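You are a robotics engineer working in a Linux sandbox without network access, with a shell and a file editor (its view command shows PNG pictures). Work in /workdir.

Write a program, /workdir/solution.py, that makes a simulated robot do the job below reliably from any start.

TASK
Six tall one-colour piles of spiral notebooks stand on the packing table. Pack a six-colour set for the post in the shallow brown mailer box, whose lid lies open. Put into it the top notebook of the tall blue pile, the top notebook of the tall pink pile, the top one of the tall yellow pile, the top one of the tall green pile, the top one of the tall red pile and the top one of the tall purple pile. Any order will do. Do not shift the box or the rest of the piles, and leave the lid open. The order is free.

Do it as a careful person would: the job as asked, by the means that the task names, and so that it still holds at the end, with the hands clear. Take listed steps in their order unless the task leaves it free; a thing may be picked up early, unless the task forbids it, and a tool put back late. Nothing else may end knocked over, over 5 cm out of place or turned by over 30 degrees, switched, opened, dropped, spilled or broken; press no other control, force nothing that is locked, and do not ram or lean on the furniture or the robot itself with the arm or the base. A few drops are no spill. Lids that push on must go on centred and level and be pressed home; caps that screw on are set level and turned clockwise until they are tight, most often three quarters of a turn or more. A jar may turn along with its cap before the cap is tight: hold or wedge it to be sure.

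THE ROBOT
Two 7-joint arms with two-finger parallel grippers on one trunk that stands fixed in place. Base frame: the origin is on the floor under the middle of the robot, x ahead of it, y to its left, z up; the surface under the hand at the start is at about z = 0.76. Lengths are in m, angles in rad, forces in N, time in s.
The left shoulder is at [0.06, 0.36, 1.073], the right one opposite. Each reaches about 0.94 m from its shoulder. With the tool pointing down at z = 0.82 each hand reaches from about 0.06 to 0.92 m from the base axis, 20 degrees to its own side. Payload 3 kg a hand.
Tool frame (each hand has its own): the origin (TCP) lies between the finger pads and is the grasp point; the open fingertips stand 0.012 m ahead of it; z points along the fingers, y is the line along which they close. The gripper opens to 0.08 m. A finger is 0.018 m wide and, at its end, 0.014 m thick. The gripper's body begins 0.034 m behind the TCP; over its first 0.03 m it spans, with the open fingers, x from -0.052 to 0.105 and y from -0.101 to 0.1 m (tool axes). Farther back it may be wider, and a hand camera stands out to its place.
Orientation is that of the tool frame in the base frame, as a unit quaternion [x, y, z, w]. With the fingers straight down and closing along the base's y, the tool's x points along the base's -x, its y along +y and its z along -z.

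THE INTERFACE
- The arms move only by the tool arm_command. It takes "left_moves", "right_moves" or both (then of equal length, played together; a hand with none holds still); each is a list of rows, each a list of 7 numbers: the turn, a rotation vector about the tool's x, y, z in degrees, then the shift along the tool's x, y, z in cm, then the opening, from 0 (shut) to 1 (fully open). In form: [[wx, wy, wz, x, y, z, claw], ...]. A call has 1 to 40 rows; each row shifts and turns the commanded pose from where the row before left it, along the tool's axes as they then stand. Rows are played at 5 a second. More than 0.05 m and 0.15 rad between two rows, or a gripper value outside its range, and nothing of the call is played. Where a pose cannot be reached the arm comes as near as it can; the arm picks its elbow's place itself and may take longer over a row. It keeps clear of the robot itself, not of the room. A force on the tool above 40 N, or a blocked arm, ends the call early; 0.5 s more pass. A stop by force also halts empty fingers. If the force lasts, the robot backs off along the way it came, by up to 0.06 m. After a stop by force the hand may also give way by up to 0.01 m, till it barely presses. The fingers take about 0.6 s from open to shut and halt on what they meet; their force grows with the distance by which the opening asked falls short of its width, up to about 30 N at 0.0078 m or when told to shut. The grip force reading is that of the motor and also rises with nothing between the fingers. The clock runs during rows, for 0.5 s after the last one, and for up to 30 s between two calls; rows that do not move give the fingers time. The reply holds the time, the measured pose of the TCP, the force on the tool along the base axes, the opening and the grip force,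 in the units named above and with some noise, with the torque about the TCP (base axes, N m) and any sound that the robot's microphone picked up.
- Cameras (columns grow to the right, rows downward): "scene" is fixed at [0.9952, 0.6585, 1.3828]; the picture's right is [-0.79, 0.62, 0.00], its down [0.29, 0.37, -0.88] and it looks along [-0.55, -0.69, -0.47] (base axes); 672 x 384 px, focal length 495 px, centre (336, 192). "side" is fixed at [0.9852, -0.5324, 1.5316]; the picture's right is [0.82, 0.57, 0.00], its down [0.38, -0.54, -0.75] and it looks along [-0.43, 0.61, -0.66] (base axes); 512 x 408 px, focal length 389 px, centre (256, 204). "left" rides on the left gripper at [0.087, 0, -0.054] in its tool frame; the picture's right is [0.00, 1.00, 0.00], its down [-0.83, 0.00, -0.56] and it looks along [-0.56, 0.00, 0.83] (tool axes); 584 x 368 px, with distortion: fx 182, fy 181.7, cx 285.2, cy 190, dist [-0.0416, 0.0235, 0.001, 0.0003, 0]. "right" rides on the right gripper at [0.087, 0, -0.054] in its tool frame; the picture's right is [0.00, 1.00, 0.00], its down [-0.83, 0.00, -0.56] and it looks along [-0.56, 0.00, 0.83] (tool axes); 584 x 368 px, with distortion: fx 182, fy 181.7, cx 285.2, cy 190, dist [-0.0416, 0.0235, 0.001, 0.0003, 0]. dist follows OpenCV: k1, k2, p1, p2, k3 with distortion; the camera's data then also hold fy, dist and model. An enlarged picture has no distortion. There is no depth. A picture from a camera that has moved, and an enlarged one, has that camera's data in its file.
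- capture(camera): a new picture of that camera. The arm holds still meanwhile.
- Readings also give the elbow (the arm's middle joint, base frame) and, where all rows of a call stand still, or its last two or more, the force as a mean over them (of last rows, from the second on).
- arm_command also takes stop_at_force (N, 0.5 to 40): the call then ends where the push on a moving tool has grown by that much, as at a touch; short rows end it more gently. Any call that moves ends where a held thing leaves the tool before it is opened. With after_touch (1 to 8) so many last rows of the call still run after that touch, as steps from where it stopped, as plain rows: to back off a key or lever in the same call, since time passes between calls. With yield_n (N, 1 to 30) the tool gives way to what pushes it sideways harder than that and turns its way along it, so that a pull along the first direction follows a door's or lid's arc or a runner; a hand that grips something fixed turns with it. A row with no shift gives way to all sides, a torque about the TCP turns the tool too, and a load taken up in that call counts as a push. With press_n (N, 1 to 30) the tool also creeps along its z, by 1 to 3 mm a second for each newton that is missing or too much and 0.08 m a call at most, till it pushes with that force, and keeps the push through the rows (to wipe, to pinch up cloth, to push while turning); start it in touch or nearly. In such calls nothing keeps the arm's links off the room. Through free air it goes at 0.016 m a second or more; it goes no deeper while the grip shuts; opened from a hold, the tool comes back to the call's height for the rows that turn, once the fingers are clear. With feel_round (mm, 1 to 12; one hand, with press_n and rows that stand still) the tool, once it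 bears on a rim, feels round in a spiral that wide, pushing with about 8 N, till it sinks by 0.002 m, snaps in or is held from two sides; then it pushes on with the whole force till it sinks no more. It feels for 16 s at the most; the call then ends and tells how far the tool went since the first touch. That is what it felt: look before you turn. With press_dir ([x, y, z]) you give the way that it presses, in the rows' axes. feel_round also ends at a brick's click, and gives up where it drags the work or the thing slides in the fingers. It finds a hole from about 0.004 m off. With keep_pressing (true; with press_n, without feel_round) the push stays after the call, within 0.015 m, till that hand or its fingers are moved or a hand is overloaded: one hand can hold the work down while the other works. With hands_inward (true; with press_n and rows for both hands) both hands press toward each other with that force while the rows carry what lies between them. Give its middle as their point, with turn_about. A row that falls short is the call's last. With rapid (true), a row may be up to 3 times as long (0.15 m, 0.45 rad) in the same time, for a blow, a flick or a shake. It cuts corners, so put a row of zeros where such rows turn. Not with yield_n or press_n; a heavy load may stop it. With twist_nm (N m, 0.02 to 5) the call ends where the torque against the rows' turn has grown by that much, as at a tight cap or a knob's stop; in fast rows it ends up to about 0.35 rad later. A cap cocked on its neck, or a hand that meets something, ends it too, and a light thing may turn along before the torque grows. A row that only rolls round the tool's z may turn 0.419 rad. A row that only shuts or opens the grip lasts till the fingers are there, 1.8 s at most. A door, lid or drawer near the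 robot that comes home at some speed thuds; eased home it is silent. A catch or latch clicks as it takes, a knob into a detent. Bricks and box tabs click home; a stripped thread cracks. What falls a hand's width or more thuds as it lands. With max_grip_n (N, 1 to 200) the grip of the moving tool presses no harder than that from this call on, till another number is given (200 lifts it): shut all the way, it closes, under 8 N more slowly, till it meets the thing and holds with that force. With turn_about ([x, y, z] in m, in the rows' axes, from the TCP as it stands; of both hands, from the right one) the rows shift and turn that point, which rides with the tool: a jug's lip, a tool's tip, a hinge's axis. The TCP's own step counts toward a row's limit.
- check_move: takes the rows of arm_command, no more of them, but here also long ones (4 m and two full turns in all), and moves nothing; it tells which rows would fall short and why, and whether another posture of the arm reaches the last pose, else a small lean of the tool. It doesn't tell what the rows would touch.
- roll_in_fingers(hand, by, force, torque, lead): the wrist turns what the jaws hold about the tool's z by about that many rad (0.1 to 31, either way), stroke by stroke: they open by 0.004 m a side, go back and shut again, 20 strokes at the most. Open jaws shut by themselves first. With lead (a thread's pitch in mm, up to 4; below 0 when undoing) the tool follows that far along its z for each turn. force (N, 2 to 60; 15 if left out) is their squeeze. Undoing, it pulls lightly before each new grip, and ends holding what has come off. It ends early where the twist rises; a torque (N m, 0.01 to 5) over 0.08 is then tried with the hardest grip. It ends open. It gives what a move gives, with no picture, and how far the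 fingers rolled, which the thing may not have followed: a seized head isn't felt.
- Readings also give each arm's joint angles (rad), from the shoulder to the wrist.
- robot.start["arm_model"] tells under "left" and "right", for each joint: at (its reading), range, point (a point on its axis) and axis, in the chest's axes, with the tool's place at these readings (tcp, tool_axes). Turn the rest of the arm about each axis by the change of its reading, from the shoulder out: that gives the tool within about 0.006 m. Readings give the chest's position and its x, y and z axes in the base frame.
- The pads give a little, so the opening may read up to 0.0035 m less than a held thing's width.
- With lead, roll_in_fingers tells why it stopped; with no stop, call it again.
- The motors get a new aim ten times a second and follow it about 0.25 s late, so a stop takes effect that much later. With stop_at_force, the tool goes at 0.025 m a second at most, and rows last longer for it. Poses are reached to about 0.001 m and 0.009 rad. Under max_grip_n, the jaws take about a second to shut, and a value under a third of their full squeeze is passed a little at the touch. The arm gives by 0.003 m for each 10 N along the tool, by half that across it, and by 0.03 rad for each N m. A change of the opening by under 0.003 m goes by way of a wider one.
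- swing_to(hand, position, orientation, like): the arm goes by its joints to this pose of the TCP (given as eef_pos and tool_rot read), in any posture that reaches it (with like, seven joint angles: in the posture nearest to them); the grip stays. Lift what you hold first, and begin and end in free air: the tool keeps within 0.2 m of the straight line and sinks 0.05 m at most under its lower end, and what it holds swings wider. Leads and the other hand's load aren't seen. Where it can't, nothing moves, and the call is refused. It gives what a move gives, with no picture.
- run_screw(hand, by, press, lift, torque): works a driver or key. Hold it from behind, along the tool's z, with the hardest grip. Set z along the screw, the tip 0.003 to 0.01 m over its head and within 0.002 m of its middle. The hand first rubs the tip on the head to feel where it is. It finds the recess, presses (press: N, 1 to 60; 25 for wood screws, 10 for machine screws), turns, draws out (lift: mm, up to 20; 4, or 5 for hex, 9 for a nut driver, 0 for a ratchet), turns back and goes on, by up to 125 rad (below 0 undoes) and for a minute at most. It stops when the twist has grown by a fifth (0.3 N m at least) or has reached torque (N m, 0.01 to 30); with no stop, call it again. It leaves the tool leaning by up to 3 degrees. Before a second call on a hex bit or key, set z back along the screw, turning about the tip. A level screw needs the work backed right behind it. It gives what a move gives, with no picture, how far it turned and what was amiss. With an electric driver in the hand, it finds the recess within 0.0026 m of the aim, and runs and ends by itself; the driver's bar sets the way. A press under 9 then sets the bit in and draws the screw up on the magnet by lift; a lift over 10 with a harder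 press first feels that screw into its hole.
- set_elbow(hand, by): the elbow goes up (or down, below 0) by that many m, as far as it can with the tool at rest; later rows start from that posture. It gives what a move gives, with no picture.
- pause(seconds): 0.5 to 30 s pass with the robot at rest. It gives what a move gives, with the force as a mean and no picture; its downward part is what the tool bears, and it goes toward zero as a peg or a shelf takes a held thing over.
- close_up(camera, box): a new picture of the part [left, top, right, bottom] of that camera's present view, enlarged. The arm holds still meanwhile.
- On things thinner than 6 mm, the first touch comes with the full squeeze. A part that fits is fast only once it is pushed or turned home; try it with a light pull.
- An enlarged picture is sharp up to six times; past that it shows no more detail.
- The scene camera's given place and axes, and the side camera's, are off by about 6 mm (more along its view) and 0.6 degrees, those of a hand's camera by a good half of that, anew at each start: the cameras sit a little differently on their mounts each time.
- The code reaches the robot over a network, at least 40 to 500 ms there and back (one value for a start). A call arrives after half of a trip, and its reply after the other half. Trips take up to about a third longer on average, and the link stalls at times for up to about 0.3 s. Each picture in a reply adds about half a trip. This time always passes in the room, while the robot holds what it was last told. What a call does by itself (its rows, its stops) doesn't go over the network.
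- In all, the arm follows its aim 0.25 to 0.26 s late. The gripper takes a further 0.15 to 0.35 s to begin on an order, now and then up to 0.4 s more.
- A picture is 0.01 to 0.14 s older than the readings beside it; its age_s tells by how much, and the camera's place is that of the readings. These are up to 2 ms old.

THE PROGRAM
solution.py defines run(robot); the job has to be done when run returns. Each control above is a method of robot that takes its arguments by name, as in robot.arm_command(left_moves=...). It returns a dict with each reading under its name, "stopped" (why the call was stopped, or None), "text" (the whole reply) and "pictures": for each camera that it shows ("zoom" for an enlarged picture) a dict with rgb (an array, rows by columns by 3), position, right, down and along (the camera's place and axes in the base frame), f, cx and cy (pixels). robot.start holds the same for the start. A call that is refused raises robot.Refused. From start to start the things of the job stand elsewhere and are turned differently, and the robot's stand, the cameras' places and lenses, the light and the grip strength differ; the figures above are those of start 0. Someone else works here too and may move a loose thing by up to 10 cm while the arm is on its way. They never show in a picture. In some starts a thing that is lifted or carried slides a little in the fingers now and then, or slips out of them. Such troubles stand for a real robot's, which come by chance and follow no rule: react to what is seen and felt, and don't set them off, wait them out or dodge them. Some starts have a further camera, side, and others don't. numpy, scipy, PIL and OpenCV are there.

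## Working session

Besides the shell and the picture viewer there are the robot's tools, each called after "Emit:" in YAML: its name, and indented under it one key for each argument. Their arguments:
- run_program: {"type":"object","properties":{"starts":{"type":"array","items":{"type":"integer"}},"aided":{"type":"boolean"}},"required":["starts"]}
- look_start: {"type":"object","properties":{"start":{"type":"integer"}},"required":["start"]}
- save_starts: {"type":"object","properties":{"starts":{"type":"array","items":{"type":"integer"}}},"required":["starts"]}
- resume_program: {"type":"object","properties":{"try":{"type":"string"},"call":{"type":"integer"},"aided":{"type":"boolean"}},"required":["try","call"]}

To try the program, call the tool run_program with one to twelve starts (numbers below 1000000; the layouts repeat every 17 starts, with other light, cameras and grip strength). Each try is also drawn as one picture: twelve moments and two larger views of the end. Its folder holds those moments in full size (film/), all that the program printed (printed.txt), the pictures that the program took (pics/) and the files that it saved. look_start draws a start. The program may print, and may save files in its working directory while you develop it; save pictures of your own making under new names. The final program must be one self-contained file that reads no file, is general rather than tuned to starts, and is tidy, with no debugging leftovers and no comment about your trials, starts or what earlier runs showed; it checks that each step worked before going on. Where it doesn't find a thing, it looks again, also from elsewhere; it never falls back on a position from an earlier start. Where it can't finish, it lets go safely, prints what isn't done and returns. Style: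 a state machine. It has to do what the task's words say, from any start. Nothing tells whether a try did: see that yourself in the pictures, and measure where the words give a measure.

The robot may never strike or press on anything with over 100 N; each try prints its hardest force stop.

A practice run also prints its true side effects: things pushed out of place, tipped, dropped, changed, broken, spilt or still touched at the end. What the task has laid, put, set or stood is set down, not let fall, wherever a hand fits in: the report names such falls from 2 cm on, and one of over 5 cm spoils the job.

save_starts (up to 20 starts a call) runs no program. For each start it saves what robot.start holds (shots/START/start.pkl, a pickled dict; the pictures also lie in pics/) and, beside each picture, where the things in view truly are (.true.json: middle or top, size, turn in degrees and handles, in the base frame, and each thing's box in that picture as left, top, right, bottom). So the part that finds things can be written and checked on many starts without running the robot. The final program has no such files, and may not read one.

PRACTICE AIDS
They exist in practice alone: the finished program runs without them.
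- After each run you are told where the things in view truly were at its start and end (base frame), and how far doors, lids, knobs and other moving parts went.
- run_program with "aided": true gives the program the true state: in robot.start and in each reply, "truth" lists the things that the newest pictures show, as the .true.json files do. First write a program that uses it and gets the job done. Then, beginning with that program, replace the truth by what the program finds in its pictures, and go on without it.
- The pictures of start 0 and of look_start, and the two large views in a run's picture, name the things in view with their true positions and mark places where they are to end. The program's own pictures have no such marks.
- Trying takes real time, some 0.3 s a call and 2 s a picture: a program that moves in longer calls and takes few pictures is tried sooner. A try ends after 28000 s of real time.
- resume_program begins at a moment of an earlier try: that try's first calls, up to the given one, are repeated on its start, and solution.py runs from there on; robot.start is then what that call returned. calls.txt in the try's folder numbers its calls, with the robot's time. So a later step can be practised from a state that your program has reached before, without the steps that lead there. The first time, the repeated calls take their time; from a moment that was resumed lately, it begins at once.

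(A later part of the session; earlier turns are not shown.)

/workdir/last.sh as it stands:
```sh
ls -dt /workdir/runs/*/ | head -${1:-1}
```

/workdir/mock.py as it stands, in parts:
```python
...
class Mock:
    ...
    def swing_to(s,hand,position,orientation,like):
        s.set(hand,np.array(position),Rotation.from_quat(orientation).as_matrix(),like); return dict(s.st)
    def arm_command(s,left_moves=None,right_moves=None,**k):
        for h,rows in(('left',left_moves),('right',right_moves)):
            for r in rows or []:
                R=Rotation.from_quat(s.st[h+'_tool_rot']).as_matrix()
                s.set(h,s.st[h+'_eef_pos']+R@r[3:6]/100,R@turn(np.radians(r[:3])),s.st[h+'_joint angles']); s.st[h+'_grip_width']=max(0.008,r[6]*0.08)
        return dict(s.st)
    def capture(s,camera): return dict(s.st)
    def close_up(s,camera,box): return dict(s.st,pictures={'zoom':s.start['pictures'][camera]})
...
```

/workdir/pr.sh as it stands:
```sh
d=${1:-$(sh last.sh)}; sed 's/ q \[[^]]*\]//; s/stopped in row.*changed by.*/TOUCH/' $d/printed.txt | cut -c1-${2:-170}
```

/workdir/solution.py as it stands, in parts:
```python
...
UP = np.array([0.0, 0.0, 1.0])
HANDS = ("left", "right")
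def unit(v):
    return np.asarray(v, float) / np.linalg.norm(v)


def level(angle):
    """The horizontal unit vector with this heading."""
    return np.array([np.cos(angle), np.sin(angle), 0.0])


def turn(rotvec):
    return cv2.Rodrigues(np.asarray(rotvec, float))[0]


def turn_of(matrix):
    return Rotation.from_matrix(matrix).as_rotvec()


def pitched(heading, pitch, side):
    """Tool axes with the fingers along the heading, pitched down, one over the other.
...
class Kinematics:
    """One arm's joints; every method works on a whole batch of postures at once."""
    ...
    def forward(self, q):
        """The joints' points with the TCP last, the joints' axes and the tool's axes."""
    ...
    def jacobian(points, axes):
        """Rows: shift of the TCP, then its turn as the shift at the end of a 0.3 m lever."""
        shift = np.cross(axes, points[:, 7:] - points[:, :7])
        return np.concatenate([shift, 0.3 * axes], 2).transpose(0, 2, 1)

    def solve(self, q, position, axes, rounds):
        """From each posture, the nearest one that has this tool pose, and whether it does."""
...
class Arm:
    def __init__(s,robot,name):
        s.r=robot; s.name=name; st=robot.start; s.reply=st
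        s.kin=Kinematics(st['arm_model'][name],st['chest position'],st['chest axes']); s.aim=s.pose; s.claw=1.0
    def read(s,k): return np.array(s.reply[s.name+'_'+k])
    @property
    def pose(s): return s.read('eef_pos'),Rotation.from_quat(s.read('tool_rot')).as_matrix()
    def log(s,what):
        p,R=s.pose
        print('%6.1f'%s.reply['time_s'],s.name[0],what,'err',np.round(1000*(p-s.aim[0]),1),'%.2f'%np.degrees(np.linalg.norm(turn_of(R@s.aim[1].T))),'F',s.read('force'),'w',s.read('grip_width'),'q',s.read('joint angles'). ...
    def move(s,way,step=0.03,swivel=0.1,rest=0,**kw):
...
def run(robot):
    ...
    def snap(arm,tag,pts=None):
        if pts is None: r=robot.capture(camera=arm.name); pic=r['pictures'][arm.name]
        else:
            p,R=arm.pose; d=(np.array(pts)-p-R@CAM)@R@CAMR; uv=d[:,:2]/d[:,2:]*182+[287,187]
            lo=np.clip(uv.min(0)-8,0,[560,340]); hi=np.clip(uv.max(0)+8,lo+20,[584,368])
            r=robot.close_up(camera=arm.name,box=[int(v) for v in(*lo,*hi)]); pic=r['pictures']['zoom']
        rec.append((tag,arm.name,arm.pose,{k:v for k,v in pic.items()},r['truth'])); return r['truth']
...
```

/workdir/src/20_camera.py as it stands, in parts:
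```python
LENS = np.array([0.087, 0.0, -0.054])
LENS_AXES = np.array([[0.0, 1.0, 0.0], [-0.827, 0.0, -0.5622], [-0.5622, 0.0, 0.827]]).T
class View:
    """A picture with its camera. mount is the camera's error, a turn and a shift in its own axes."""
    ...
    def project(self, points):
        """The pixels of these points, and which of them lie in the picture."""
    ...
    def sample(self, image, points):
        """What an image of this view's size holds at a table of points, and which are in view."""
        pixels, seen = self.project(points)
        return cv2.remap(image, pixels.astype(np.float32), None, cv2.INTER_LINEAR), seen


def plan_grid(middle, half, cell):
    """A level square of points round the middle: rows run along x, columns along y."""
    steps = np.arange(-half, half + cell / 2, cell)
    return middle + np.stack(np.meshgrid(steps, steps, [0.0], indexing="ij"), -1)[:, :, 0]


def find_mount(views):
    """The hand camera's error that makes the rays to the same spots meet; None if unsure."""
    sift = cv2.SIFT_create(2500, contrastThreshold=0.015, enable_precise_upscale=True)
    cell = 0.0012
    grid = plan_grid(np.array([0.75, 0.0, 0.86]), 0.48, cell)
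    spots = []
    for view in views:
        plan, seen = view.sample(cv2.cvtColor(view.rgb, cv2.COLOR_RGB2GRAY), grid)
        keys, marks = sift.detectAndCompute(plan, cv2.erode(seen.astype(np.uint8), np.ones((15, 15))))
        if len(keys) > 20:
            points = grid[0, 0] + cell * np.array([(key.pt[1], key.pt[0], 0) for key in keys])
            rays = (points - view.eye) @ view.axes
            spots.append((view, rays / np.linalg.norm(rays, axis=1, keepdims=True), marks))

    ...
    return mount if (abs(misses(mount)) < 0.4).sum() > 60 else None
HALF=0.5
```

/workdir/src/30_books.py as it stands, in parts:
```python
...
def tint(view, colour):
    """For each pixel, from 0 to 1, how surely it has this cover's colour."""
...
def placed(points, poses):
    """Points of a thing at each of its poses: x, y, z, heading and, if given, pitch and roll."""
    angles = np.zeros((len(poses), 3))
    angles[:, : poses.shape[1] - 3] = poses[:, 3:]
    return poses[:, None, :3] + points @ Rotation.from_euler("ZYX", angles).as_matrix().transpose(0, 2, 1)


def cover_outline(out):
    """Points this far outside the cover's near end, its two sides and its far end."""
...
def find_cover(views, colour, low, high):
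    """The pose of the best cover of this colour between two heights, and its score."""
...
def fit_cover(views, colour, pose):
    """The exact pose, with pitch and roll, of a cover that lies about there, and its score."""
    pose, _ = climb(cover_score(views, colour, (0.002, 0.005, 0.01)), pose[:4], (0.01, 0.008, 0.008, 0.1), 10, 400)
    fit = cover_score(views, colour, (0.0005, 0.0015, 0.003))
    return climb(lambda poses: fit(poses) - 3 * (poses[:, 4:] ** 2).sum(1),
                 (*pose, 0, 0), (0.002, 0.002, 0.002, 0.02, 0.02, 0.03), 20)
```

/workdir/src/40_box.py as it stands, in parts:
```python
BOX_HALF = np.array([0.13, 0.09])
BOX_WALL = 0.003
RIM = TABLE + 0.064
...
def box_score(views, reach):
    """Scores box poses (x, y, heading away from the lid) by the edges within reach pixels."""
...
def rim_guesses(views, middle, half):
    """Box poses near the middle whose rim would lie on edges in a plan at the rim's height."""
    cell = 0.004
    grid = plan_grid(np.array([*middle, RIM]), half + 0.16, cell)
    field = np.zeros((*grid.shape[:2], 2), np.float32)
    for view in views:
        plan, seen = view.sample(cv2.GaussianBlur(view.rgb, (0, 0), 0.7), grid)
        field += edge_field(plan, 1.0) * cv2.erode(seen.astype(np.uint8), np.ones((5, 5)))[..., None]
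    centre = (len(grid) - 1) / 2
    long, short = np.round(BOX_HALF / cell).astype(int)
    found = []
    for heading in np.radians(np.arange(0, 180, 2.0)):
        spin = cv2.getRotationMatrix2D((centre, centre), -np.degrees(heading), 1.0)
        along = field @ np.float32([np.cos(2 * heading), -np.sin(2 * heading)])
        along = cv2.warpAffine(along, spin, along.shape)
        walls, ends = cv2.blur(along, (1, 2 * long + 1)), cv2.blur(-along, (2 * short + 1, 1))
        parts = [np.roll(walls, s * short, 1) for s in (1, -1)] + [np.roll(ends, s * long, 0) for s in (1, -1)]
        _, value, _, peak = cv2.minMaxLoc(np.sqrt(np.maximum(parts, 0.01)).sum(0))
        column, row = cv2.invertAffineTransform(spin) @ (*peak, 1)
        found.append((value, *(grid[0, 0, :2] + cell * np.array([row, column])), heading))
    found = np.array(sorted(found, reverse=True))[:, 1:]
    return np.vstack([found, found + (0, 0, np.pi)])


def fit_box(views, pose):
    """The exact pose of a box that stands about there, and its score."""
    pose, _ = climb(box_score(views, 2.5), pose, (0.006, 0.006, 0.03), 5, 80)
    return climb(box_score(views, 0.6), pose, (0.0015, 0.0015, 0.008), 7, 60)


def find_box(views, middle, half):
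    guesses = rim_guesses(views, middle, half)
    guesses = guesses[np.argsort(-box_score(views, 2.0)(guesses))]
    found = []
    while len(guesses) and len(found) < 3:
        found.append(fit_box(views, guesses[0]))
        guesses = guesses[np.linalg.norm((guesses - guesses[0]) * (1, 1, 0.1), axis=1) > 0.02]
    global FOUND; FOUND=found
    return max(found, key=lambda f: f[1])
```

```bash
cd /workdir && python3 - <<'E'
s=open('src/20_camera.py').read()
s=s.replace('def find_mount(views):','def find_mount(views, middle, half=0.21, cell=0.0005):').replace('''    cell = 0.0012
    grid = plan_grid(np.array([0.75, 0.0, 0.86]), 0.48, cell)
''','''    grid = plan_grid(middle, half, cell)
''').replace(' - HALF',' - 0.5').replace('HALF=0.5\n','')
open('src/20_camera.py','w').write(s)
s=open('src/40_box.py').read().replace("    global FOUND; FOUND=found\n","")
open('src/40_box.py','w').write(s)
E
cat > src/50_arm.py <<'E'


OPEN = 0.08
HAND_BALLS = np.array([(0, y, -0.07, 0.036) for y in (-0.07, -0.025, 0.025, 0.07)] + [(0.091, 0, -0.063, 0.02)])
ARM_RADII = np.array([0.09, 0.08, 0.08, 0.065, 0.06, 0.06, 0.065, 0.06])


class Setback(Exception):
    """A step did not work out."""


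def between(a, b, step, swivel):
    """Evenly spaced poses after a, up to b."""
    rotvec = turn_of(a[1].T @ b[1])
    count = max(1, int(np.ceil(max(np.linalg.norm(b[0] - a[0]) / step, np.linalg.norm(rotvec) / swivel) - 1e-6)))
    return [(a[0] + (b[0] - a[0]) * k / count, a[1] @ turn(rotvec * k / count)) for k in range(1, count + 1)]


def shifted(pose, by):
    return pose[0] + by, pose[1]


def look_pose(eye, target, heading):
    """The tool pose whose camera looks from eye at target, the picture's foot toward the heading."""
    along = unit(np.subtract(target, eye))
    right = unit(np.cross(level(heading), along))
    axes = np.column_stack([right, np.cross(along, right), along]) @ LENS_AXES.T
    return eye - axes @ LENS, axes


def arm_balls(points, axes, tool):
    """Centres of the balls that fill an arm from its elbow to its flange, for each posture."""
    elbow, wrist, tcp, z = points[:, 3], points[:, 4], points[:, 7], tool[:, :, 2]
    return np.stack([elbow, (2 * elbow + wrist) / 3, (elbow + 2 * wrist) / 3, wrist, wrist + 0.06 * axes[:, 5],
                     wrist - 0.06 * axes[:, 5], tcp - 0.21 * z, tcp - 0.13 * z], 1)


def clearance(centres, radii, blocks):
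    """The least gap between each set of balls and the blocks (middle, heading, half sizes, top)."""
    gaps = []
    for middle, heading, half, top in blocks:
        offset = centres[..., :2] - middle[:2]
        outside = np.stack([abs(offset @ level(heading)[:2]) - half[0],
                            abs(offset @ level(heading + np.pi / 2)[:2]) - half[1], centres[..., 2] - top], -1)
        gaps.append((np.linalg.norm(np.maximum(outside, 0), axis=-1) - radii).min(-1))
    return np.min(gaps, 0)


class Arm:
    """One arm with its gripper and camera. aim is the pose that it was last told to take."""

    def __init__(self, robot, name):
        self.robot, self.name, self.reply = robot, name, robot.start
        self.outward = 1 if name == "left" else -1
        self.kin = Kinematics(robot.start["arm_model"][name], robot.start["chest position"], robot.start["chest axes"])
        self.aim, self.opening = self.pose(), OPEN
        self.mount, self.calibrated, self.parked = np.zeros(6), False, False

    def read(self, key):
        return np.array(self.reply[f"{self.name}_{key}"])

    def pose(self):
        return self.read("eef_pos"), Rotation.from_quat(self.read("tool_rot")).as_matrix()

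    def holding(self):
        return self.opening == 0 and 0.004 < self.read("grip_width") < 0.016

    def body(self):
        """Points that fill the whole arm as it stands."""
        points, axes, tool = self.kin.forward(self.read("joint angles"))
        shoulder = self.kin.shoulder
        return np.vstack([arm_balls(points, axes, tool)[0], points[0, 7] - 0.04 * tool[0, :, 2],
                          (shoulder + points[0, 3]) / 2, shoulder, shoulder - 0.15 * UP, shoulder - 0.3 * UP])

    def play(self, rows, **options):
        """Plays rows, and tells whether they ran to their end."""
        for first in range(0, len(rows), 40):
            moves = {f"{self.name}_moves": np.array(rows[first:first + 40], float).tolist()}
            self.reply = self.robot.arm_command(**moves, **options)
            if self.reply["stopped"]:
                self.aim = self.pose()
                return False
        return True

    def rows(self, way, step, swivel):
        rows = []
        for goal in way:
            for position, axes in between(self.aim, goal, step, swivel):
                rows.append([*np.degrees(turn_of(self.aim[1].T @ axes)),
                             *(100 * (position - self.aim[0]) @ self.aim[1]), self.opening / OPEN])
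                self.aim = position, axes
        return rows

    def follow(self, way, step=0.025, swivel=0.1):
        if not self.play(self.rows(way, step, swivel)):
            raise Setback(self.reply["stopped"])

    def feel(self, way, force, step=0.005):
        """Follows the way slowly till the hand meets something, and tells whether it did."""
        return not self.play(self.rows(way, step, 0.06), stop_at_force=force)

    def grip(self, width, rows=1):
        widths = np.linspace(self.opening, width, rows + 1)[1:]
        self.opening = width
        self.play([[0] * 6 + [min(w / OPEN, 1)] for w in widths])

    def swing(self, pose, postures):
        quaternion = Rotation.from_matrix(pose[1]).as_quat()
        for posture in postures[:10]:
            try:
                self.reply = self.robot.swing_to(hand=self.name, position=pose[0].tolist(),
                                                 orientation=quaternion.tolist(), like=posture.tolist())
            except self.robot.Refused:
                continue
            self.aim, self.parked = pose, False
            if self.reply["stopped"]:
                self.aim = self.pose()
                raise Setback(self.reply["stopped"])
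            return
        raise Setback(f"the {self.name} arm cannot get there")

    def rate(self, way, blocks, other):
        """The postures from which the arm can follow this way, best first, and their costs."""
        q = first = self.kin.postures(*way[0])
        cost = np.zeros(len(q))
        for pose in [way[0]] + [p for a, b in zip(way, way[1:]) for p in between(a, b, 0.04, 0.2)]:
            if not len(q):
                break
            q, reached = self.kin.solve(q, *pose, 6)
            points, axes, tool = self.kin.forward(q)
            balls = arm_balls(points, axes, tool)
            ease = np.linalg.svd(self.kin.jacobian(points, axes), compute_uv=False)[:, -1]
            play = np.minimum(q - self.kin.low, self.kin.high - q).min(1)
            room = clearance(balls, ARM_RADII, blocks)
            apart = np.linalg.norm(balls[:, :, None] - other, axis=-1).min((1, 2)) - 0.18
            good = reached & (room > 0.005) & (apart > 0) & (points[:, 3, 2] > self.kin.shoulder[2])
            strain = 0.1 / (ease + 0.003) + 0.25 / (play + 0.05) + 0.05 / (abs(room) + 0.005) + 0.05 / (abs(apart) + 0.01)
            q, first, cost = q[good], first[good], np.maximum(cost, strain)[good]
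        cost = cost + 0.3 * np.linalg.norm(first - self.read("joint angles"), axis=1)
        return first[np.argsort(cost)], np.sort(cost)

    def swing_room(self, posture, blocks):
        """The least gap to the blocks that arm, hand and load leave on a swing to this posture."""
        points, axes, tool = self.kin.forward(np.linspace(self.read("joint angles"), posture, 20))
        balls = np.vstack([HAND_BALLS, (0, 0, 0.085 if self.holding() else -0.02, 0.055)])
        centres = points[:, 7:] + balls[:, :3] @ tool.transpose(0, 2, 1)
        return min(clearance(centres, balls[:, 3], blocks).min(),
                   clearance(arm_balls(points, axes, tool), ARM_RADII, blocks).min())

    def look(self, middle=None, half=0.0):
        """A view from the hand; enlarged to a level square round the middle, if that is given."""
        if middle is None:
            picture = self.robot.capture(camera=self.name)["pictures"][self.name]
        else:
            whole = View(self.robot.start["pictures"][self.name], self.mount, OPEN)
            whole.eye, whole.axes = self.aim[0] + self.aim[1] @ LENS, self.aim[1] @ LENS_AXES
            pixels = whole.project(middle + half * np.array([level(a) for a in np.arange(0, 6.2, 0.4)]))[0]
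            low = np.clip(pixels.min(0), 0, whole.size - 40)
            high = np.clip(pixels.max(0), low + 40, whole.size)
            picture = self.robot.close_up(camera=self.name, box=[int(v) for v in (*low, *high)])["pictures"]["zoom"]
        return View(picture, self.mount, float(self.read("grip_width")))
E
cat > src/60_ways.py <<'E'


PAD_HEEL, PAD_TIP = -0.005, 0.012
HOOK_PITCH, PINCH_PITCH, LAY_PITCH = np.radians([48, 30, 57])
LAYER = 0.0105


def propping(foot, heading, side, slope, pitch, length, opening=OPEN):
    """The tool pose whose lower pad props a notebook with its heel, this length up from the foot."""
    heel = foot + length * (UP * np.sin(slope) - level(heading) * np.cos(slope))
    axes = pitched(heading, pitch, side)
    return heel + side * axes[:, 1] * (opening / 2 - 0.0005) - axes[:, 2] * PAD_HEEL, axes


class Pick:
    """Poses to hook a notebook's overhanging end, raise it, pinch it and lift it off."""

    def __init__(self, cover, side):
        self.side = side
        ahead = level(cover[3])
        end = placed(np.array([[-BOOK_LENGTH / 2, 0, -BOOK_THICKNESS]]), cover[None])[0, 0]

        def hooked(degrees, pitch):
            return propping(end + BOOK_LENGTH * ahead, cover[3], side, np.radians(degrees), pitch, BOOK_LENGTH - 0.007)

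        under, raised = shifted(hooked(0, HOOK_PITCH), -0.005 * UP), hooked(13, PINCH_PITCH)
        self.start = shifted(under, 0.16 * UP - 0.06 * ahead)
        self.looks = [shifted(under, 0.1 * UP + 0.01 * ahead), shifted(under, 0.025 * UP - 0.04 * ahead)]
        self.hook = [shifted(under, 0.008 * UP - 0.03 * ahead), shifted(under, -0.024 * ahead), under]
        self.tilt = [hooked(4, HOOK_PITCH), raised]
        self.lift = [shifted(raised, 0.03 * UP), (raised[0] + 0.14 * UP - 0.1 * ahead, under[1])]
        self.way = [self.start] + self.looks + self.hook + self.tilt + self.lift


class Lay:
    """Poses to stand a notebook on its foot across the box and let its held end down.

    place is the box's end (+1 away from the lid) and the long wall that the foot goes to.
    """

    def __init__(self, box, place, layers, side, steepest):
        self.place, self.side, self.steepest = place, side, steepest
        heading = box[2] + place[1] * np.pi / 2
        ahead = level(heading)
        wall = np.array([*box[:2], TABLE + BOX_WALL + layers * LAYER])
        wall += 0.058 * place[0] * level(box[2]) + (BOX_HALF[1] - BOX_WALL) * ahead
        length = BOOK_LENGTH - 0.0055
        self.cover = np.array([*(wall + BOOK_THICKNESS * UP - (BOOK_LENGTH / 2 + 0.003) * ahead), heading])

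        # The gripper's body has to stay over the rim, and the upper finger off the cover.
        for pitch in np.arange(steepest, 0, -0.01):
            heel = RIM + 0.004 - 0.029 * np.sin(pitch) + 0.055 * np.cos(pitch)
            slope = np.arcsin(max(heel - wall[2], 0.024) / length)
            if pitch - slope < np.radians(69):
                break
        stand = propping(wall - 0.013 * ahead, heading, side, LAY_PITCH, LAY_PITCH, length, 0.009)
        near = shifted(stand, -0.024 * stand[1][:, 2])
        self.over = shifted(near, (RIM + 0.015 - wall[2]) * UP)
        self.down, self.touch = near, shifted(stand, 0.004 * stand[1][:, 2])
        self.lower = [propping(wall - 0.003 * ahead, heading, side, a, b, length)
                      for a, b in np.linspace((np.radians(36), LAY_PITCH), (slope, pitch), 6)]
        gap = BOOK_LENGTH + 0.005 + (PAD_TIP - PAD_HEEL) * np.cos(pitch) - length * np.cos(slope)
        self.out = shifted(self.lower[-1], -gap * ahead)
        self.away = [shifted(self.out, 0.06 * UP), shifted(self.over, 0.05 * UP)]
        self.hover = np.array([*box[:2], RIM + 0.28]) + 0.04 * stand[1][:, 0] - 0.02 * ahead, stand[1]

    def within(self, shoulder):
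        """The whole way, with its start drawn in to where the arm reaches at that height."""
        reach = (self.hover[0] - 0.21 * self.hover[1][:, 2] - shoulder) * (1, 1, 0)
        self.hover = shifted(self.hover, -unit(reach) * max(0, np.linalg.norm(reach) - 0.66))
        return [self.hover, self.over, self.down, self.touch] + self.lower[::5] + [self.out] + self.away
E
cat > src/70_job.py <<'E'


TALL = TABLE + 0.09
SURVEY_VIEWS = [((0.36, 0.2, 1.33), (0.52, 0.14, 0.76), 0.0), ((0.55, 0.3, 1.26), (0.68, 0.05, 0.8), -1.2),
                ((0.62, -0.02, 1.24), (0.72, 0.15, 0.8), 1.0)]
FURTHER_VIEWS = [((0.6, 0.3, 1.25), (0.75, 0.3, 0.8), 0.0), ((0.45, 0.0, 1.3), (0.4, 0.1, 0.8), 1.5),
                 ((0.5, 0.1, 1.2), (0.85, 0.1, 0.85), 0.0)]
STACK_COST = (3, 0, 0, 10, 20)


class Job:
    """The state machine: each state is a method that returns the next one."""

    def __init__(self, robot):
        self.robot = robot
        self.arms = [Arm(robot, name) for name in HANDS]
        self.arm = self.colour = self.pick = self.lay = self.box = None
        self.views, self.piles, self.stacks, self.todo = [], {}, {}, []

    def run(self):
        state = self.survey
        while state:
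            try:
                state = state()
            except (Setback, self.robot.Refused) as setback:
                print(f"{state.__name__}: {setback}")
                state = self.regroup

    def other(self, arm):
        return self.arms[arm is self.arms[0]]

    def row_blocks(self):
        """The row of piles and whatever stands beside them, as one block."""
        if not self.piles:
            return [(np.array([1.0, 0.0]), 0, (0.6, 1), TABLE + 0.22)]
        covers = np.array(list(self.piles.values()))
        return [(np.array([covers[:, 0].min() + 0.38, 0]), 0, (0.5, 1), covers[:, 2].max())]

    def blocks(self):
        blocks = [(np.zeros(2), 0, (9, 9), TABLE), (np.zeros(2), 0, (0.03, 0.03), 2)]
        blocks += [(c[:3] + 0.012 * level(c[3]), c[3], (0.075, 0.055), c[2]) for c in self.piles.values()]
        if self.box is not None:
            middle, heading = self.box[:2], self.box[2]
            blocks += [(middle - back * level(heading)[:2], heading, half, RIM + rise)
                       for back, half, rise in ((0, BOX_HALF, 0), (0.2, (0.07, 0.09), 0.026), (0.36, (0.1, 0.14), 0.06))]
        return blocks

    def rate(self, arm, way):
        return arm.rate(way, self.blocks(), self.other(arm).body())

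    def go(self, arm, way):
        """Swings the arm to the start of the way, in a posture that suits all of it."""
        postures = self.rate(arm, way)[0][:20]
        blocks = self.blocks() + self.row_blocks()
        arm.swing(way[0], sorted(postures, key=lambda q: -min(round(arm.swing_room(q, blocks), 2), 0.02)))

    def park(self, arm):
        if not arm.parked:
            mirror = np.array([1, arm.outward, 1])
            self.go(arm, [look_pose((0.25, 0.75, 1.35) * mirror, (0.45, 0.6, TABLE) * mirror, -0.3 * arm.outward)])
            arm.parked = True

    def tour(self, arm, poses, middle=None, half=0.0):
        """Views from those of the poses that the arm can take."""
        self.park(self.other(arm))
        views = []
        for pose in poses:
            if len(self.rate(arm, [pose])[0]):
                self.go(arm, [pose])
                views.append(arm.look(middle, half))
        return views

    def lays(self, arm, side):
        """The ways in which this arm can lay a notebook in the box, cheapest first."""
        found = []
        for place in itertools.product((1, -1), repeat=2):
            layers = len(self.stacks.get(place, ()))
            if (place[0], -place[1]) in self.stacks or layers >= len(STACK_COST):
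                continue
            for steepest in np.radians([90, 80, 70, 60]):
                lay = Lay(self.box, place, layers, side, steepest)
                way = lay.within(arm.kin.shoulder)
                costs = self.rate(arm, way)[1]
                if len(costs):
                    hand = np.array([position + HAND_BALLS[:, :3] @ axes.T for position, axes in way])
                    room = clearance(hand, HAND_BALLS[:, 3], self.row_blocks()).min()
                    found.append((costs[0] - 12 * steepest + STACK_COST[layers] + 600 * max(0, 0.03 - room), lay))
                    if costs[0] < 5:
                        break
        return sorted(found, key=lambda f: f[0])

    def survey(self):
        for spots in (SURVEY_VIEWS, FURTHER_VIEWS):
            for arm in self.arms:
                mirror = np.array([1, arm.outward, 1])
                self.views += self.tour(arm, [look_pose(eye * mirror, target * mirror, heading * arm.outward)
                                              for eye, target, heading in spots])
            for colour in HUES:
                cover, score = find_cover(self.views, colour, TALL, TALL + 0.18)
                NOTE('pile', colour, cover, score)
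                if score > 0.5:
                    cover[3] = (cover[3] + np.pi / 2) % np.pi - np.pi / 2
                    self.piles[colour] = cover
            box, score = find_box(self.views, (0.5, 0), 0.5)
            NOTE('box', 'survey', box, score)
            self.box = box if score > 0.44 else None
            if self.box is not None and len(self.piles) == len(HUES):
                break
        if self.box is None:
            return self.finish
        row = sorted(self.piles, key=lambda colour: -self.piles[colour][1])
        half = len(row) // 2
        shares = [[(self.arms[0], colour) for colour in row[:half]], [(self.arms[1], colour) for colour in row[half:][::-1]]]
        self.todo = sum(shares[::1 if self.box[1] < 0 else -1], [])
        return self.choose

    def choose(self):
        if not self.todo:
            return self.finish
        self.arm, self.colour = self.todo.pop(0)
        self.park(self.other(self.arm))
        return self.inspect if self.arm.calibrated else self.calibrate

    def calibrate(self):
        arm = self.arm
        row = sorted(self.piles.values(), key=lambda cover: -arm.outward * cover[1])
        middle = np.mean([cover[:3] for cover in row[:4]], 0)
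        poses = []
        for heading, pitch, roll in ((0.3, 62, 0), (-0.5, 66, 30), (0, 75, 90), (0.5, 66, 150), (-0.3, 62, 180)):
            axes = pitched(heading - 0.25 * arm.outward, np.radians(pitch), 1) @ turn(-np.radians(roll) * UP)
            poses.append((middle - axes @ (LENS + 0.33 * LENS_AXES[:, 2] - 0.03 * LENS_AXES[:, 1]), axes))
        mount = find_mount(self.tour(arm, poses, middle, 0.15), middle)
        NOTE('mount', arm.name, mount, middle)
        if mount is None:
            raise Setback("the camera's place on the hand was not found")
        arm.mount, arm.calibrated = mount, True
        return self.inspect

    def inspect(self):
        arm, cover = self.arm, self.piles[self.colour]
        options = []
        for side in (1, -1):
            costs, lays = self.rate(arm, Pick(cover, side).way)[1], self.lays(arm, side)
            if len(costs) and lays:
                options.append((costs[0] + lays[0][0], side))
        if not options:
            raise Setback("out of reach")
        pick = Pick(cover, min(options)[1])
        self.go(arm, pick.way)
        views = []
        for pose in pick.looks:
            arm.follow([pose, pose])
            views.append(arm.look(cover[:3], 0.08))
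        cover, score = fit_cover(views, self.colour, cover)
        NOTE('cover', self.colour, cover, score)
        if score < 0.6:
            raise Setback("the notebook is not where it was")
        self.pick = Pick(cover, pick.side)
        return self.take

    def take(self):
        arm, pick = self.arm, self.pick
        if arm.feel(pick.hook, 5):
            raise Setback("the finger met something on its way under the notebook")
        arm.follow(pick.tilt, 0.005, 0.05)
        arm.grip(0.016, 6)
        arm.grip(0)
        NOTE('hand', 'shut', arm)
        if not arm.holding():
            raise Setback("the fingers missed the notebook")
        arm.follow(pick.lift, 0.02)
        return self.carry

    def carry(self):
        arm = self.arm
        lays = self.lays(arm, self.pick.side)
        if not lays:
            raise Setback("the box is out of reach")
        lay = lays[0][1]
        self.go(arm, lay.within(arm.kin.shoulder))
        if not arm.holding():
            raise Setback("the notebook slipped out")
        box, score = find_box([arm.look()], self.box[:2], 0.12, self.box)
        NOTE('box', 'hover', box, score)
        if score < 0.4 or np.linalg.norm((box - self.box) * (1, 1, 0.1)) > 0.012:
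            return self.refind_box
        self.box = box
        self.lay = Lay(box, lay.place, len(self.stacks.get(lay.place, ())), lay.side, lay.steepest)
        return self.put

    def refind_box(self):
        arm, middle = self.arm, np.array([*self.box[:2], RIM])
        out = (middle - arm.kin.shoulder) * (1, 1, 0)
        heading = np.arctan2(out[1], out[0])
        eye = middle + 0.42 * UP - unit(out) * max(0, np.linalg.norm(out) - 0.5)
        box, score = find_box(self.tour(arm, [look_pose(eye, middle, heading)]), self.box[:2], 0.2)
        NOTE('box', 'again', box, score)
        if score < 0.44:
            raise Setback("the box was not found")
        self.box = box
        return self.carry

    def put(self):
        arm, lay = self.arm, self.lay
        arm.follow([lay.over], 0.02)
        if arm.feel([lay.down], 2):
            raise Setback("the notebook met something on its way into the box")
        arm.feel([lay.touch], 2, 0.0015)
        NOTE('hand', 'touch', arm, lay)
        if not arm.holding():
            raise Setback("the notebook slipped out")
        arm.grip(0.018)
        arm.follow(lay.lower[:1], 0.004)
        arm.grip(OPEN, 5)
        NOTE('hand', 'open', arm, lay)
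        arm.follow(lay.lower[1:], 0.006)
        NOTE('hand', 'low', arm, lay)
        arm.follow([lay.out], 0.002)
        NOTE('hand', 'out', arm, lay)
        arm.follow(lay.away)
        return self.verify

    def verify(self):
        view = self.arm.look()
        values, seen = view.sample(tint(view, self.colour), placed(cover_outline(-0.02), self.lay.cover[None]))
        NOTE('verify', self.colour, seen.mean(), values[seen].mean())
        self.arm.follow(self.lay.within(self.arm.kin.shoulder)[:1])
        if (values * seen).sum() <= 0.5 * seen.sum():
            raise Setback("the notebook does not lie in its place")
        self.stacks.setdefault(self.lay.place, []).append(self.colour)
        return self.choose

    def regroup(self):
        self.arm.grip(OPEN)
        self.arm.follow([shifted(self.arm.aim, max(0.01, 1.08 - self.arm.aim[0][2]) * UP)])
        for arm in (self.arm,):
                mirror = np.array([1, arm.outward, 1])
                self.tour(arm, [look_pose(eye * mirror, target * mirror, heading * arm.outward)
                                              for eye, target, heading in SURVEY_VIEWS])
        return None

    def finish(self):
        for arm in self.arms:
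            self.park(arm)
        packed = sum(self.stacks.values(), [])
        missing = [colour for colour in HUES if colour not in packed]
        print("Not packed: " + ", ".join(missing) if missing else "All six notebooks are in the box.")


def run(robot):
    Job(robot).run()
E
python3 - <<'E'
s=open('/workdir/src/40_box.py').read()
a=s.index("def find_box")
s=s[:a]+'''def find_box(views, middle, half, last=None):
    """The best box pose near the middle and its score; with last, one that is headed like it."""
    guesses = rim_guesses(views, middle, half)
    found = []
    if last is not None:
        guesses[:, 2] = last[2] + (guesses[:, 2] - last[2] + np.pi) % (2 * np.pi) - np.pi
        guesses = guesses[abs(guesses[:, 2] - last[2]) < 0.8]
        found.append(fit_box(views, last))
    guesses = guesses[np.argsort(-box_score(views, 2.0)(guesses))]
    while len(guesses) and len(found) < 3:
        found.append(fit_box(views, guesses[0]))
        guesses = guesses[np.linalg.norm((guesses - guesses[0]) * (1, 1, 0.1), axis=1) > 0.02]
    return max(found, key=lambda f: f[1])
'''
s=s.replace('''        _, value, _, peak = cv2.minMaxLoc(np.sqrt(np.maximum(parts, 0.01)).sum(0))''','''        _, value, _, peak = cv2.minMaxLoc(np.sqrt(np.maximum(parts, 0.01)).sum(0), near)''')
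s=s.replace('''    found = []
    for heading''','''    near = (np.linalg.norm(grid[..., :2] - middle, axis=2) < half).astype(np.uint8)
    found = []
    for heading''')
open('/workdir/src/40_box.py','w').write(s)
E
cat > devwrap.py <<'E'


import pickle as _pk
np.set_printoptions(precision=1,suppress=True,linewidth=200)
_T={'truth':[],'rec':[],'t':0,'state':'','all':{}}
def _near(name,p,tr=None):
    return min([t for t in (tr or _T['truth']) if t['name']==name],key=lambda t:np.linalg.norm(np.array(t['centre'])-p),default=None)
def NOTE(kind,tag,*a):
    s=''
    try:
        if kind in('pile','cover'):
            t=_near('spiral notebook',a[0][:3],list(_T['all'].values()) if kind=='pile' else None)
            s='%s err %s ang %s score %.2f'%(np.round(1000*a[0][:3]),t and 1000*(a[0][:3]-t['centre']-[0,0.0047,0.004]),np.degrees(a[0][3:]),a[1])
        elif kind=='box':
            t=_T.get('box'); s='%s err %s score %.2f'%(a[0]*[1000,1000,57.3],t and np.array([*1000*(a[0][:2]-t['centre'][:2]),(np.degrees(a[0][2])-t['yaw']+180)%360-180]),a[1])
        elif kind=='mount': s=str(a[0] is not None and 1000*a[0]); _T['rec'].append(('middle',tag,a[1],None))
        elif kind=='hand':
            arm=a[0]; p,R=arm.pose(); w=arm.read('grip_width'); h=level(a[1].cover[3]) if len(a)>1 else unit(R[:,2]*[1,1,0])
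            n=R[:,1]*np.sign(R[:,1]@(h+UP)); ridge=p-n*(w/2-0.0005)+R[:,2]*PAD_HEEL
            t=_near('spiral notebook',ridge+h*0.03); b=_T.get('box'); s='w %.1f'%(1000*w)
            if t:
                al=np.radians(t['tilt']); ax=h*np.cos(al)-UP*np.sin(al); nn=h*np.sin(al)+UP*np.cos(al); c=np.array(t['centre'])
                s+=' tilt %2d b %5.1f foot %5.1f box %s'%(t['tilt'],1000*(0.0625+(ridge-c)@ax),87+1000*(b['centre']-(c+ax*0.0625-nn*0.004))@h,b['centre'][:2])
        else: s=' '.join(str(np.round(x,3).tolist()) if not isinstance(x,str) and x is not None else str(x) for x in a)
    except Exception as e: s=repr(e)
    print('#%4.0f'%_T['t'],kind,tag,s)
class _Spy:
    def __init__(s,r): s._r=r; s.Refused=r.Refused; s.start={k:v for k,v in r.start.items() if k!='truth'}; s._see(r.start)
    def _see(s,rep):
        _T['t']=rep.get('time_s',_T['t']); _T['truth']=rep.get('truth',[]); _T['box']=_near('mailer box',0) or _T.get('box')
        for t in _T['truth']: _T['all'][(t['name'],tuple(t['centre']))]=t
    def __getattr__(s,n):
        def f(**k):
            try: rep=getattr(s._r,n)(**k)
            except s.Refused as e: print('# refused',n,str(e)[:150]); raise
            s._see(rep)
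            for c,p in rep.get('pictures',{}).items():
                import sys as _s
                fr=_s._getframe()
                while fr.f_back and fr.f_back.f_code.co_name!='run': fr=fr.f_back
                _T['rec'].append((fr.f_code.co_name,k.get('camera'),dict(p),_T['truth']))
            return {k:v for k,v in rep.items() if k!='truth'}
        return f
_run=run
def run(robot):
    try: _run(_Spy(robot))
    finally: _pk.dump(_T['rec'],open('rec.pkl','wb')); print(' '*3000)
E
cat > build.sh <<'E'
# sh build.sh [dev]
if [ "$1" = dev ]; then cat src/*.py devwrap.py > solution.py; else cat src/*.py | grep -v '^ *NOTE(' > solution.py; fi
python3 -m py_compile solution.py
E
sh build.sh dev; python3 - <<'E'
exec(open('/workdir/solution.py').read())
np.set_printoptions(precision=2)
for heading, pitch, roll in ((0.3, 62, 0), (-0.5, 66, 30), (0, 75, 90), (0.5, 66, 150), (-0.3, 62, 180)):
    axes = pitched(heading, np.radians(pitch), 1) @ turn(-np.radians(roll) * UP)
    print(axes[:,0],axes@LENS_AXES[:,2],-axes @ (LENS + 0.33 * LENS_AXES[:, 2] - 0.03 * LENS_AXES[:, 1]))
E
```

```text
[-0.3   0.96  0.  ] [ 0.54 -0.42 -0.73] [-0.13  0.04  0.21]
[ 0.01  0.98 -0.2 ] [ 0.29 -0.71 -0.64] [-0.08  0.12  0.2 ]
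[-0.97  0.   -0.26] [ 0.76 -0.   -0.65] [-0.13  0.    0.21]
[ 0.01 -0.98 -0.2 ] [ 0.29  0.71 -0.64] [-0.08 -0.12  0.2 ]
[-0.3  -0.96 -0.  ] [ 0.54  0.42 -0.73] [-0.13 -0.04  0.21]
```

```bash
cd /workdir && python3 - <<'E'
s=open('src/60_ways.py').read()
s=s[:s.index("        self.hover = np.array")]+'''        self.hover = arm.drawn_in((np.array([*box[:2], RIM + 0.28]) + 0.04 * stand[1][:, 0] - 0.02 * ahead, stand[1]))
        self.way = [self.hover, self.over, self.down, self.touch] + self.lower[::5] + [self.out] + self.away
'''
s=s.replace("def __init__(self, box, place,","def __init__(self, arm, box, place,")
open('src/60_ways.py','w').write(s)
s=open('src/50_arm.py').read()
s=s.replace('''    def play(self''','''    def drawn_in(self, pose):
        """The pose, shifted toward the shoulder as far as the arm needs to reach it with ease."""
        reach = pose[0] - 0.21 * pose[1][:, 2] - self.kin.shoulder
        out = reach * (1, 1, 0)
        return shifted(pose, -unit(out) * max(0, np.linalg.norm(out) - np.sqrt(0.71**2 - reach[2] ** 2)))

    def play(self''')
open('src/50_arm.py','w').write(s)
s=open('src/70_job.py').read()
s=s.replace('''                lay = Lay(self.box, place, layers, side, steepest)
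                way = lay.within(arm.kin.shoulder)
                costs = self.rate(arm, way)[1]''','''                lay = Lay(arm, self.box, place, layers, side, steepest)
                costs = self.rate(arm, lay.way)[1]''').replace("for position, axes in way])","for position, axes in lay.way])").replace("lay.within(arm.kin.shoulder)","lay.way").replace("self.lay.within(self.arm.kin.shoulder)[:1]","[self.lay.hover]").replace("Lay(box, lay.place","Lay(arm, box, lay.place")
s=s.replace("((0.3, 62, 0), (-0.5, 66, 30), (0, 75, 90), (0.5, 66, 150), (-0.3, 62, 180))","((0.5, 55, 0), (-0.4, 80, 10), (0, 75, 90), (0.4, 80, 170), (-0.5, 55, 180))").replace("poses.append((middle - axes @ (LENS + 0.33 * LENS_AXES[:, 2] - 0.03 * LENS_AXES[:, 1]), axes))","poses.append(arm.drawn_in((middle - axes @ (LENS + LENS_AXES @ (0, -0.03, 0.33)), axes)))")
open('src/70_job.py','w').write(s)
E
sh build.sh dev; echo 'for d in $(ls -d runs/$(basename $(sh last.sh) | cut -c1-3)_*); do echo "== $d"; grep -v "^ *$" $d/printed.txt | grep -E "${1:-.}" | cut -c1-${2:-170}; done' > pr.sh
```

```text
(no output)
```

Emit:
run_program:
  starts: [8,14]
  aided: true

```text
start 8: the program ran to its end; ended at 342 s after 174 calls; force stops 0; side effects: none; picture: runs/010_start8/film.png
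truly, at the start (base frame, m): spiral notebook middle [0.75, 0.302, 0.94], turned 90.0 degrees; mailer box middle [0.496, 0.086, 0.792], turned 45.0 degrees; spiral notebook middle [0.719, 0.172, 0.924], turned 90.0 degrees; spiral notebook middle [0.714, 0.062, 0.916], turned 90.0 degrees; spiral notebook middle [0.715, -0.275, 0.906], turned 90.0 degrees; spiral notebook middle [0.72, -0.172, 0.906], turned 90.0 degrees; spiral notebook middle [0.715, -0.058, 0.896], turned 90.0 degrees; notebook cover middle [0.719, 0.176, 0.928], turned to -0.0 degrees (shut 0.0, open 185.0); notebook cover middle [0.75, 0.307, 0.944], turned to -0.0 degrees (shut 0.0, open 185.0); notebook cover middle [0.744, 0.174, 0.917], turned to -0.0 degrees (shut 0.0, open 185.0); spiral notebook middle [0.743, 0.169, 0.913], turned 86.0 degrees; notebook cover middle [0.772, 0.309, 0.935], turned to -0.0 degrees (shut 0.0, open 185.0); notebook cover middle [0.744, 0.181, 0.909], turned to -0.0 degrees (shut 0.0, open 185.0); spiral notebook middle [0.744, 0.186, 0.905], turned -94.0 degrees; notebook cover middle [0.77, 0.302, 0.926], turned to -0.0 degrees (shut 0.0, open 185.0); spiral notebook middle [0.769, 0.297, 0.922], turned 83.0 degrees
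truly, at the end (base frame, m): spiral notebook middle [0.467, 0.021, 0.799], turned 45.0 degrees; mailer box middle [0.497, 0.085, 0.792], turned 45.0 degrees; spiral notebook middle [0.477, 0.032, 0.807], turned 45.0 degrees; spiral notebook middle [0.543, 0.112, 0.769], turned 45.0 degrees; spiral notebook middle [0.467, 0.025, 0.769], turned 44.0 degrees; spiral notebook middle [0.474, 0.029, 0.779], turned 45.0 degrees; spiral notebook middle [0.464, 0.031, 0.789], turned 45.0 degrees
truly, parts that move: notebook cover turns from 0 (shut) to 185 (open) degrees: -0 at the start, -0 to -0 on the way, -0 at the end; notebook cover turns from 0 (shut) to 185 (open) degrees: -0 at the start, -0 to -0 on the way, -0 at the end; notebook cover turns from 0 (shut) to 185 (open) degrees: -0 at the start, -0 to -0 on the way, -0 at the end; notebook cover turns from 0 (shut) to 185 (open) degrees: -0 at the start, -0 to -0 on the way, -0 at the end; notebook cover turns from 0 (shut) to 185 (open) degrees: -0 at the start, -0 to -0 on the way, -0 at the end; notebook cover turns from 0 (shut) to 185 (open) degrees: -0 at the start, -0 to -0 on the way, -0 at the end; notebook cover turns from 0 (shut) to 185 (open) degrees: -0 at the start, -0 to -0 on the way, -0 at the end; notebook cover turns from 0 (shut) to 185 (open) degrees: -0 at the start, -0 to -0 on the way, -0 at the end

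start 14: the program ran to its end; ended at 95 s after 44 calls; force stops 0; side effects: none; picture: runs/010_start14/film.png
truly, at the start (base frame, m): spiral notebook middle [0.75, 0.252, 0.94], turned 90.0 degrees; mailer box middle [0.33, -0.308, 0.792], turned -91.0 degrees; spiral notebook middle [0.719, 0.122, 0.924], turned 90.0 degrees; spiral notebook middle [0.714, 0.012, 0.916], turned 90.0 degrees; spiral notebook middle [0.715, -0.325, 0.906], turned 90.0 degrees; spiral notebook middle [0.72, -0.222, 0.906], turned 90.0 degrees; spiral notebook middle [0.715, -0.108, 0.896], turned 90.0 degrees; far ear of the mailer box flap middle [0.447, 0.105, 0.877], turned to 0.0 degrees (shut 95.0, open 0.0); notebook cover middle [0.719, 0.127, 0.928], turned to -0.0 degrees (shut 0.0, open 185.0); notebook cover middle [0.714, 0.017, 0.919], turned to -0.0 degrees (shut 0.0, open 185.0); mailer box flap middle [0.338, 0.102, 0.876], turned to 0.0 degrees (shut 100.0, open 0.0); notebook cover middle [0.744, 0.124, 0.917], turned to -0.0 degrees (shut 0.0, open 185.0); spiral notebook middle [0.743, 0.119, 0.913], turned 86.0 degrees; notebook cover middle [0.735, 0.017, 0.909], turned to -0.0 degrees (shut 0.0, open 185.0); notebook cover middle [0.743, 0.131, 0.909], turned to -0.0 degrees (shut 0.0, open 185.0); notebook cover middle [0.732, 0.023, 0.9], turned to -0.0 degrees (shut 0.0, open 185.0)
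truly, at the end (base frame, m): spiral notebook middle [0.616, -0.218, 0.765], turned 56.0 degrees; mailer box middle [0.33, -0.308, 0.792], turned -91.0 degrees; spiral notebook middle [0.719, 0.122, 0.924], turned 90.0 degrees; spiral notebook middle [0.714, 0.012, 0.916], turned 90.0 degrees; spiral notebook middle [0.715, -0.325, 0.906], turned 90.0 degrees; spiral notebook middle [0.72, -0.222, 0.906], turned 90.0 degrees; spiral notebook middle [0.715, -0.108, 0.896], turned 90.0 degrees; notebook cover middle [0.714, 0.017, 0.919], turned to -0.0 degrees (shut 0.0, open 185.0); notebook cover middle [0.719, 0.127, 0.928], turned to -0.0 degrees (shut 0.0, open 185.0); notebook cover middle [0.735, 0.017, 0.909], turned to -0.0 degrees (shut 0.0, open 185.0); notebook cover middle [0.744, 0.124, 0.917], turned to -0.0 degrees (shut 0.0, open 185.0); spiral notebook middle [0.735, 0.012, 0.905], turned 91.0 degrees; spiral notebook middle [0.743, 0.119, 0.913], turned 86.0 degrees; notebook cover middle [0.732, 0.023, 0.9], turned to -0.0 degrees (shut 0.0, open 185.0); spiral notebook middle [0.732, 0.028, 0.896], turned -90.0 degrees; notebook cover middle [0.743, 0.131, 0.909], turned to -0.0 degrees (shut 0.0, open 185.0)
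truly, parts that move: far ear of the mailer box flap turns from 95 (shut) to 0 (open) degrees: 0 at the start, 0 to 0 on the way, 0 at the end; notebook cover turns from 0 (shut) to 185 (open) degrees: -0 at the start, -0 to -0 on the way, -0 at the end; notebook cover turns from 0 (shut) to 185 (open) degrees: -0 at the start, -0 to -0 on the way, -0 at the end; mailer box flap turns from 100 (shut) to 0 (open) degrees: 0 at the start, 0 to 0 on the way, 0 at the end; notebook cover turns from 0 (shut) to 185 (open) degrees: -0 at the start, -0 to -0 on the way, -0 at the end; notebook cover turns from 0 (shut) to 185 (open) degrees: -0 at the start, -0 to -0 on the way, -0 at the end; notebook cover turns from 0 (shut) to 185 (open) degrees: -0 at the start, -0 to -0 on the way, -0 at the end; notebook cover turns from 0 (shut) to 185 (open) degrees: -0 at the start, -0 to -0 on the way, -0 at the end
```

```bash
cd /workdir && sh pr.sh | head -120
```

```text
== runs/010_start14
#  26 pile blue [ 716. -319.  914.] err [0.7 1.  3.6] ang [-0.8] score 0.67
#  26 pile pink [ 721. -221.  911.] err [ 1.3 -3.4  0.6] ang [0.2] score 0.69
#  26 pile yellow [ 715. -104.  902.] err [ 0.5 -1.1  2.4] ang [0.3] score 0.70
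#  26 pile green [716.  17. 921.] err [1.6 0.  0.7] ang [1.2] score 0.75
#  26 pile red [717. 125. 930.] err [-2.1 -1.9  1.7] ang [1.] score 0.68
#  26 pile purple [750. 257. 943.] err [ 0.4  0.  -0.5] ang [2.4] score 0.70
#  26 box survey [ 329.9 -313.3  269.7] err [-0.1 -5.3  0.7] score 0.52
#  50 mount left [-7.1 11.2  6.5 -0.7 -0.8  3.1]
#  61 cover purple [751. 257. 941.] err [ 1.3  0.7 -3.3] ang [-0.2 -1.  -4. ] score 0.79
#  70 hand shut w 8.5 tilt 28 b   6.6 foot -399.5 box [0.33, -0.308]
carry: stopped (left hand): the held thing left the tool; the commanded pose is now the measured one
== runs/010_start8
#  25 pile blue [ 716. -270.  912.] err [1.4 0.5 2.3] ang [-0.1] score 0.63
#  25 pile pink [ 720. -168.  910.] err [ 0.5 -0.5 -0.1] ang [0.6] score 0.64
#  25 pile yellow [715. -53. 899.] err [ 0.2 -0.1 -0.9] ang [0.] score 0.66
#  25 pile green [715.  67. 926.] err [1.3 0.4 5.9] ang [1.4] score 0.69
#  25 pile red [718. 173. 932.] err [-1.  -4.1  3.9] ang [0.3] score 0.63
#  25 pile purple [752. 307. 942.] err [ 2.3  0.2 -2.1] ang [1.9] score 0.64
#  25 box survey [495.4  85.6  45.1] err [-0.6 -0.4  0.1] score 0.52
#  44 mount right [-2.7 -0.2 -2.2  0.7  0.8 -0.7]
#  52 cover blue [ 715. -274.  911.] err [ 0.4 -3.6  1.1] ang [ 0.2 -0.2  1.1] score 0.79
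#  62 hand shut w 8.3 tilt 30 b   8.3 foot -197.3 box [0.496, 0.086]
#  68 box hover [494.6  85.7  45.5] err [-1.4 -0.3  0.5] score 0.59
#  79 hand touch w 8.3 tilt 57 b   7.8 foot  16.5 box [0.496, 0.086]
#  84 hand open w 79.5 tilt 40 b  16.8 foot  16.8 box [0.496, 0.086]
#  87 hand low w 79.5 tilt 19 b  10.8 foot   7.1 box [0.496, 0.086]
#  89 hand out w 79.5 tilt  1 b  -4.2 foot   3.9 box [0.496, 0.086]
#  92 verify blue 1.0 0.9950000047683716
# 100 cover pink [ 720. -171.  912.] err [ 0.1 -3.6  1.9] ang [ 0.2 -0.   0.3] score 0.83
# 111 hand shut w 8.4 tilt 30 b   6.4 foot -205.3 box [0.496, 0.086]
# 116 box hover [494.6  85.7  45.7] err [-1.4 -0.3  0.7] score 0.59
# 126 hand touch w 8.4 tilt 57 b   5.6 foot  12.5 box [0.496, 0.086]
# 130 hand open w 79.6 tilt 36 b   7.6 foot   6.2 box [0.496, 0.086]
# 133 hand low w 79.4 tilt 15 b   3.7 foot   2.9 box [0.496, 0.086]
# 135 hand out w 79.4 tilt  3 b -11.0 foot   1.4 box [0.496, 0.086]
# 138 verify pink 1.0 0.9449999928474426
# 148 cover yellow [715. -57. 901.] err [ 0.1 -3.9  1.3] ang [ 0.4 -0.1  3.1] score 0.80
# 158 hand shut w 8.4 tilt 29 b   6.8 foot -199.4 box [0.496, 0.086]
# 163 box hover [494.9  85.8  45.5] err [-1.1 -0.2  0.5] score 0.59
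# 172 hand touch w 8.4 tilt 57 b   6.1 foot  13.7 box [0.496, 0.086]
# 176 hand open w 79.9 tilt 36 b   8.1 foot   7.4 box [0.496, 0.086]
# 180 hand low w 79.9 tilt 12 b   4.9 foot   4.5 box [0.496, 0.086]
# 182 hand out w 79.9 tilt 12 b   1.9 foot  18.0 box [0.496, 0.086]
# 185 verify yellow 1.0 0.9419999718666077
# 206 mount left [  3.  -10.2   2.9   2.   -3.1  -6.3]
# 215 cover purple [746. 309. 948.] err [-3.7  2.6  4.1] ang [-0.1 -0.3 -3.4] score 0.81
# 224 hand shut w 8.5 tilt 30 b   3.0 foot -233.4 box [0.496, 0.086]
# 228 box hover [493.2  89.3  45.3] err [-2.8  3.3  0.3] score 0.55
# 237 hand touch w 8.5 tilt 57 b   2.8 foot  19.9 box [0.496, 0.086]
# 242 hand open w 80.3 tilt 38 b   6.5 foot   9.4 box [0.496, 0.086]
# 245 hand low w 80.4 tilt 11 b  -1.3 foot   2.0 box [0.497, 0.086]
# 248 hand out w 80.3 tilt  4 b  -7.0 foot  10.4 box [0.497, 0.086]
# 250 verify purple 1.0 0.9010000228881836
# 258 cover red [715. 180. 932.] err [-4.   2.8  4.4] ang [-0.   0.6 -3.6] score 0.80
# 267 hand shut w 8.4 tilt 30 b   1.4 foot -203.8 box [0.497, 0.086]
# 272 box hover [493.3  89.2  45.2] err [-3.7  3.2  0.2] score 0.55
# 280 hand touch w 8.4 tilt 57 b   0.7 foot  19.1 box [0.497, 0.086]
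# 285 hand open w 79.5 tilt 37 b   3.8 foot   6.5 box [0.497, 0.086]
# 288 hand low w 79.8 tilt 15 b   1.1 foot   3.8 box [0.497, 0.086]
# 290 hand out w 79.4 tilt  8 b -17.5 foot   1.1 box [0.497, 0.086]
# 293 verify red 1.0 0.8790000081062317
# 301 cover green [710.  70. 923.] err [-3.8  3.5  3.3] ang [-0.2  0.3 -4.9] score 0.80
# 311 hand shut w 8.3 tilt 27 b -10.8 foot -212.0 box [0.497, 0.086]
# 317 box hover [493.5  89.5  45.2] err [-3.5  3.5  0.2] score 0.56
# 324 hand touch w 7.8 tilt 58 b -10.2 foot  22.5 box [0.497, 0.086]
# 330 hand open w 80.0 tilt 40 b  18.1 foot  23.1 box [0.497, 0.085]
# 332 hand low w 80.0 tilt 20 b  11.8 foot  16.7 box [0.497, 0.085]
# 335 hand out w 80.0 tilt  1 b  -5.2 foot  11.0 box [0.497, 0.085]
# 337 verify green 1.0 0.9150000214576721
All six notebooks are in the box.
```

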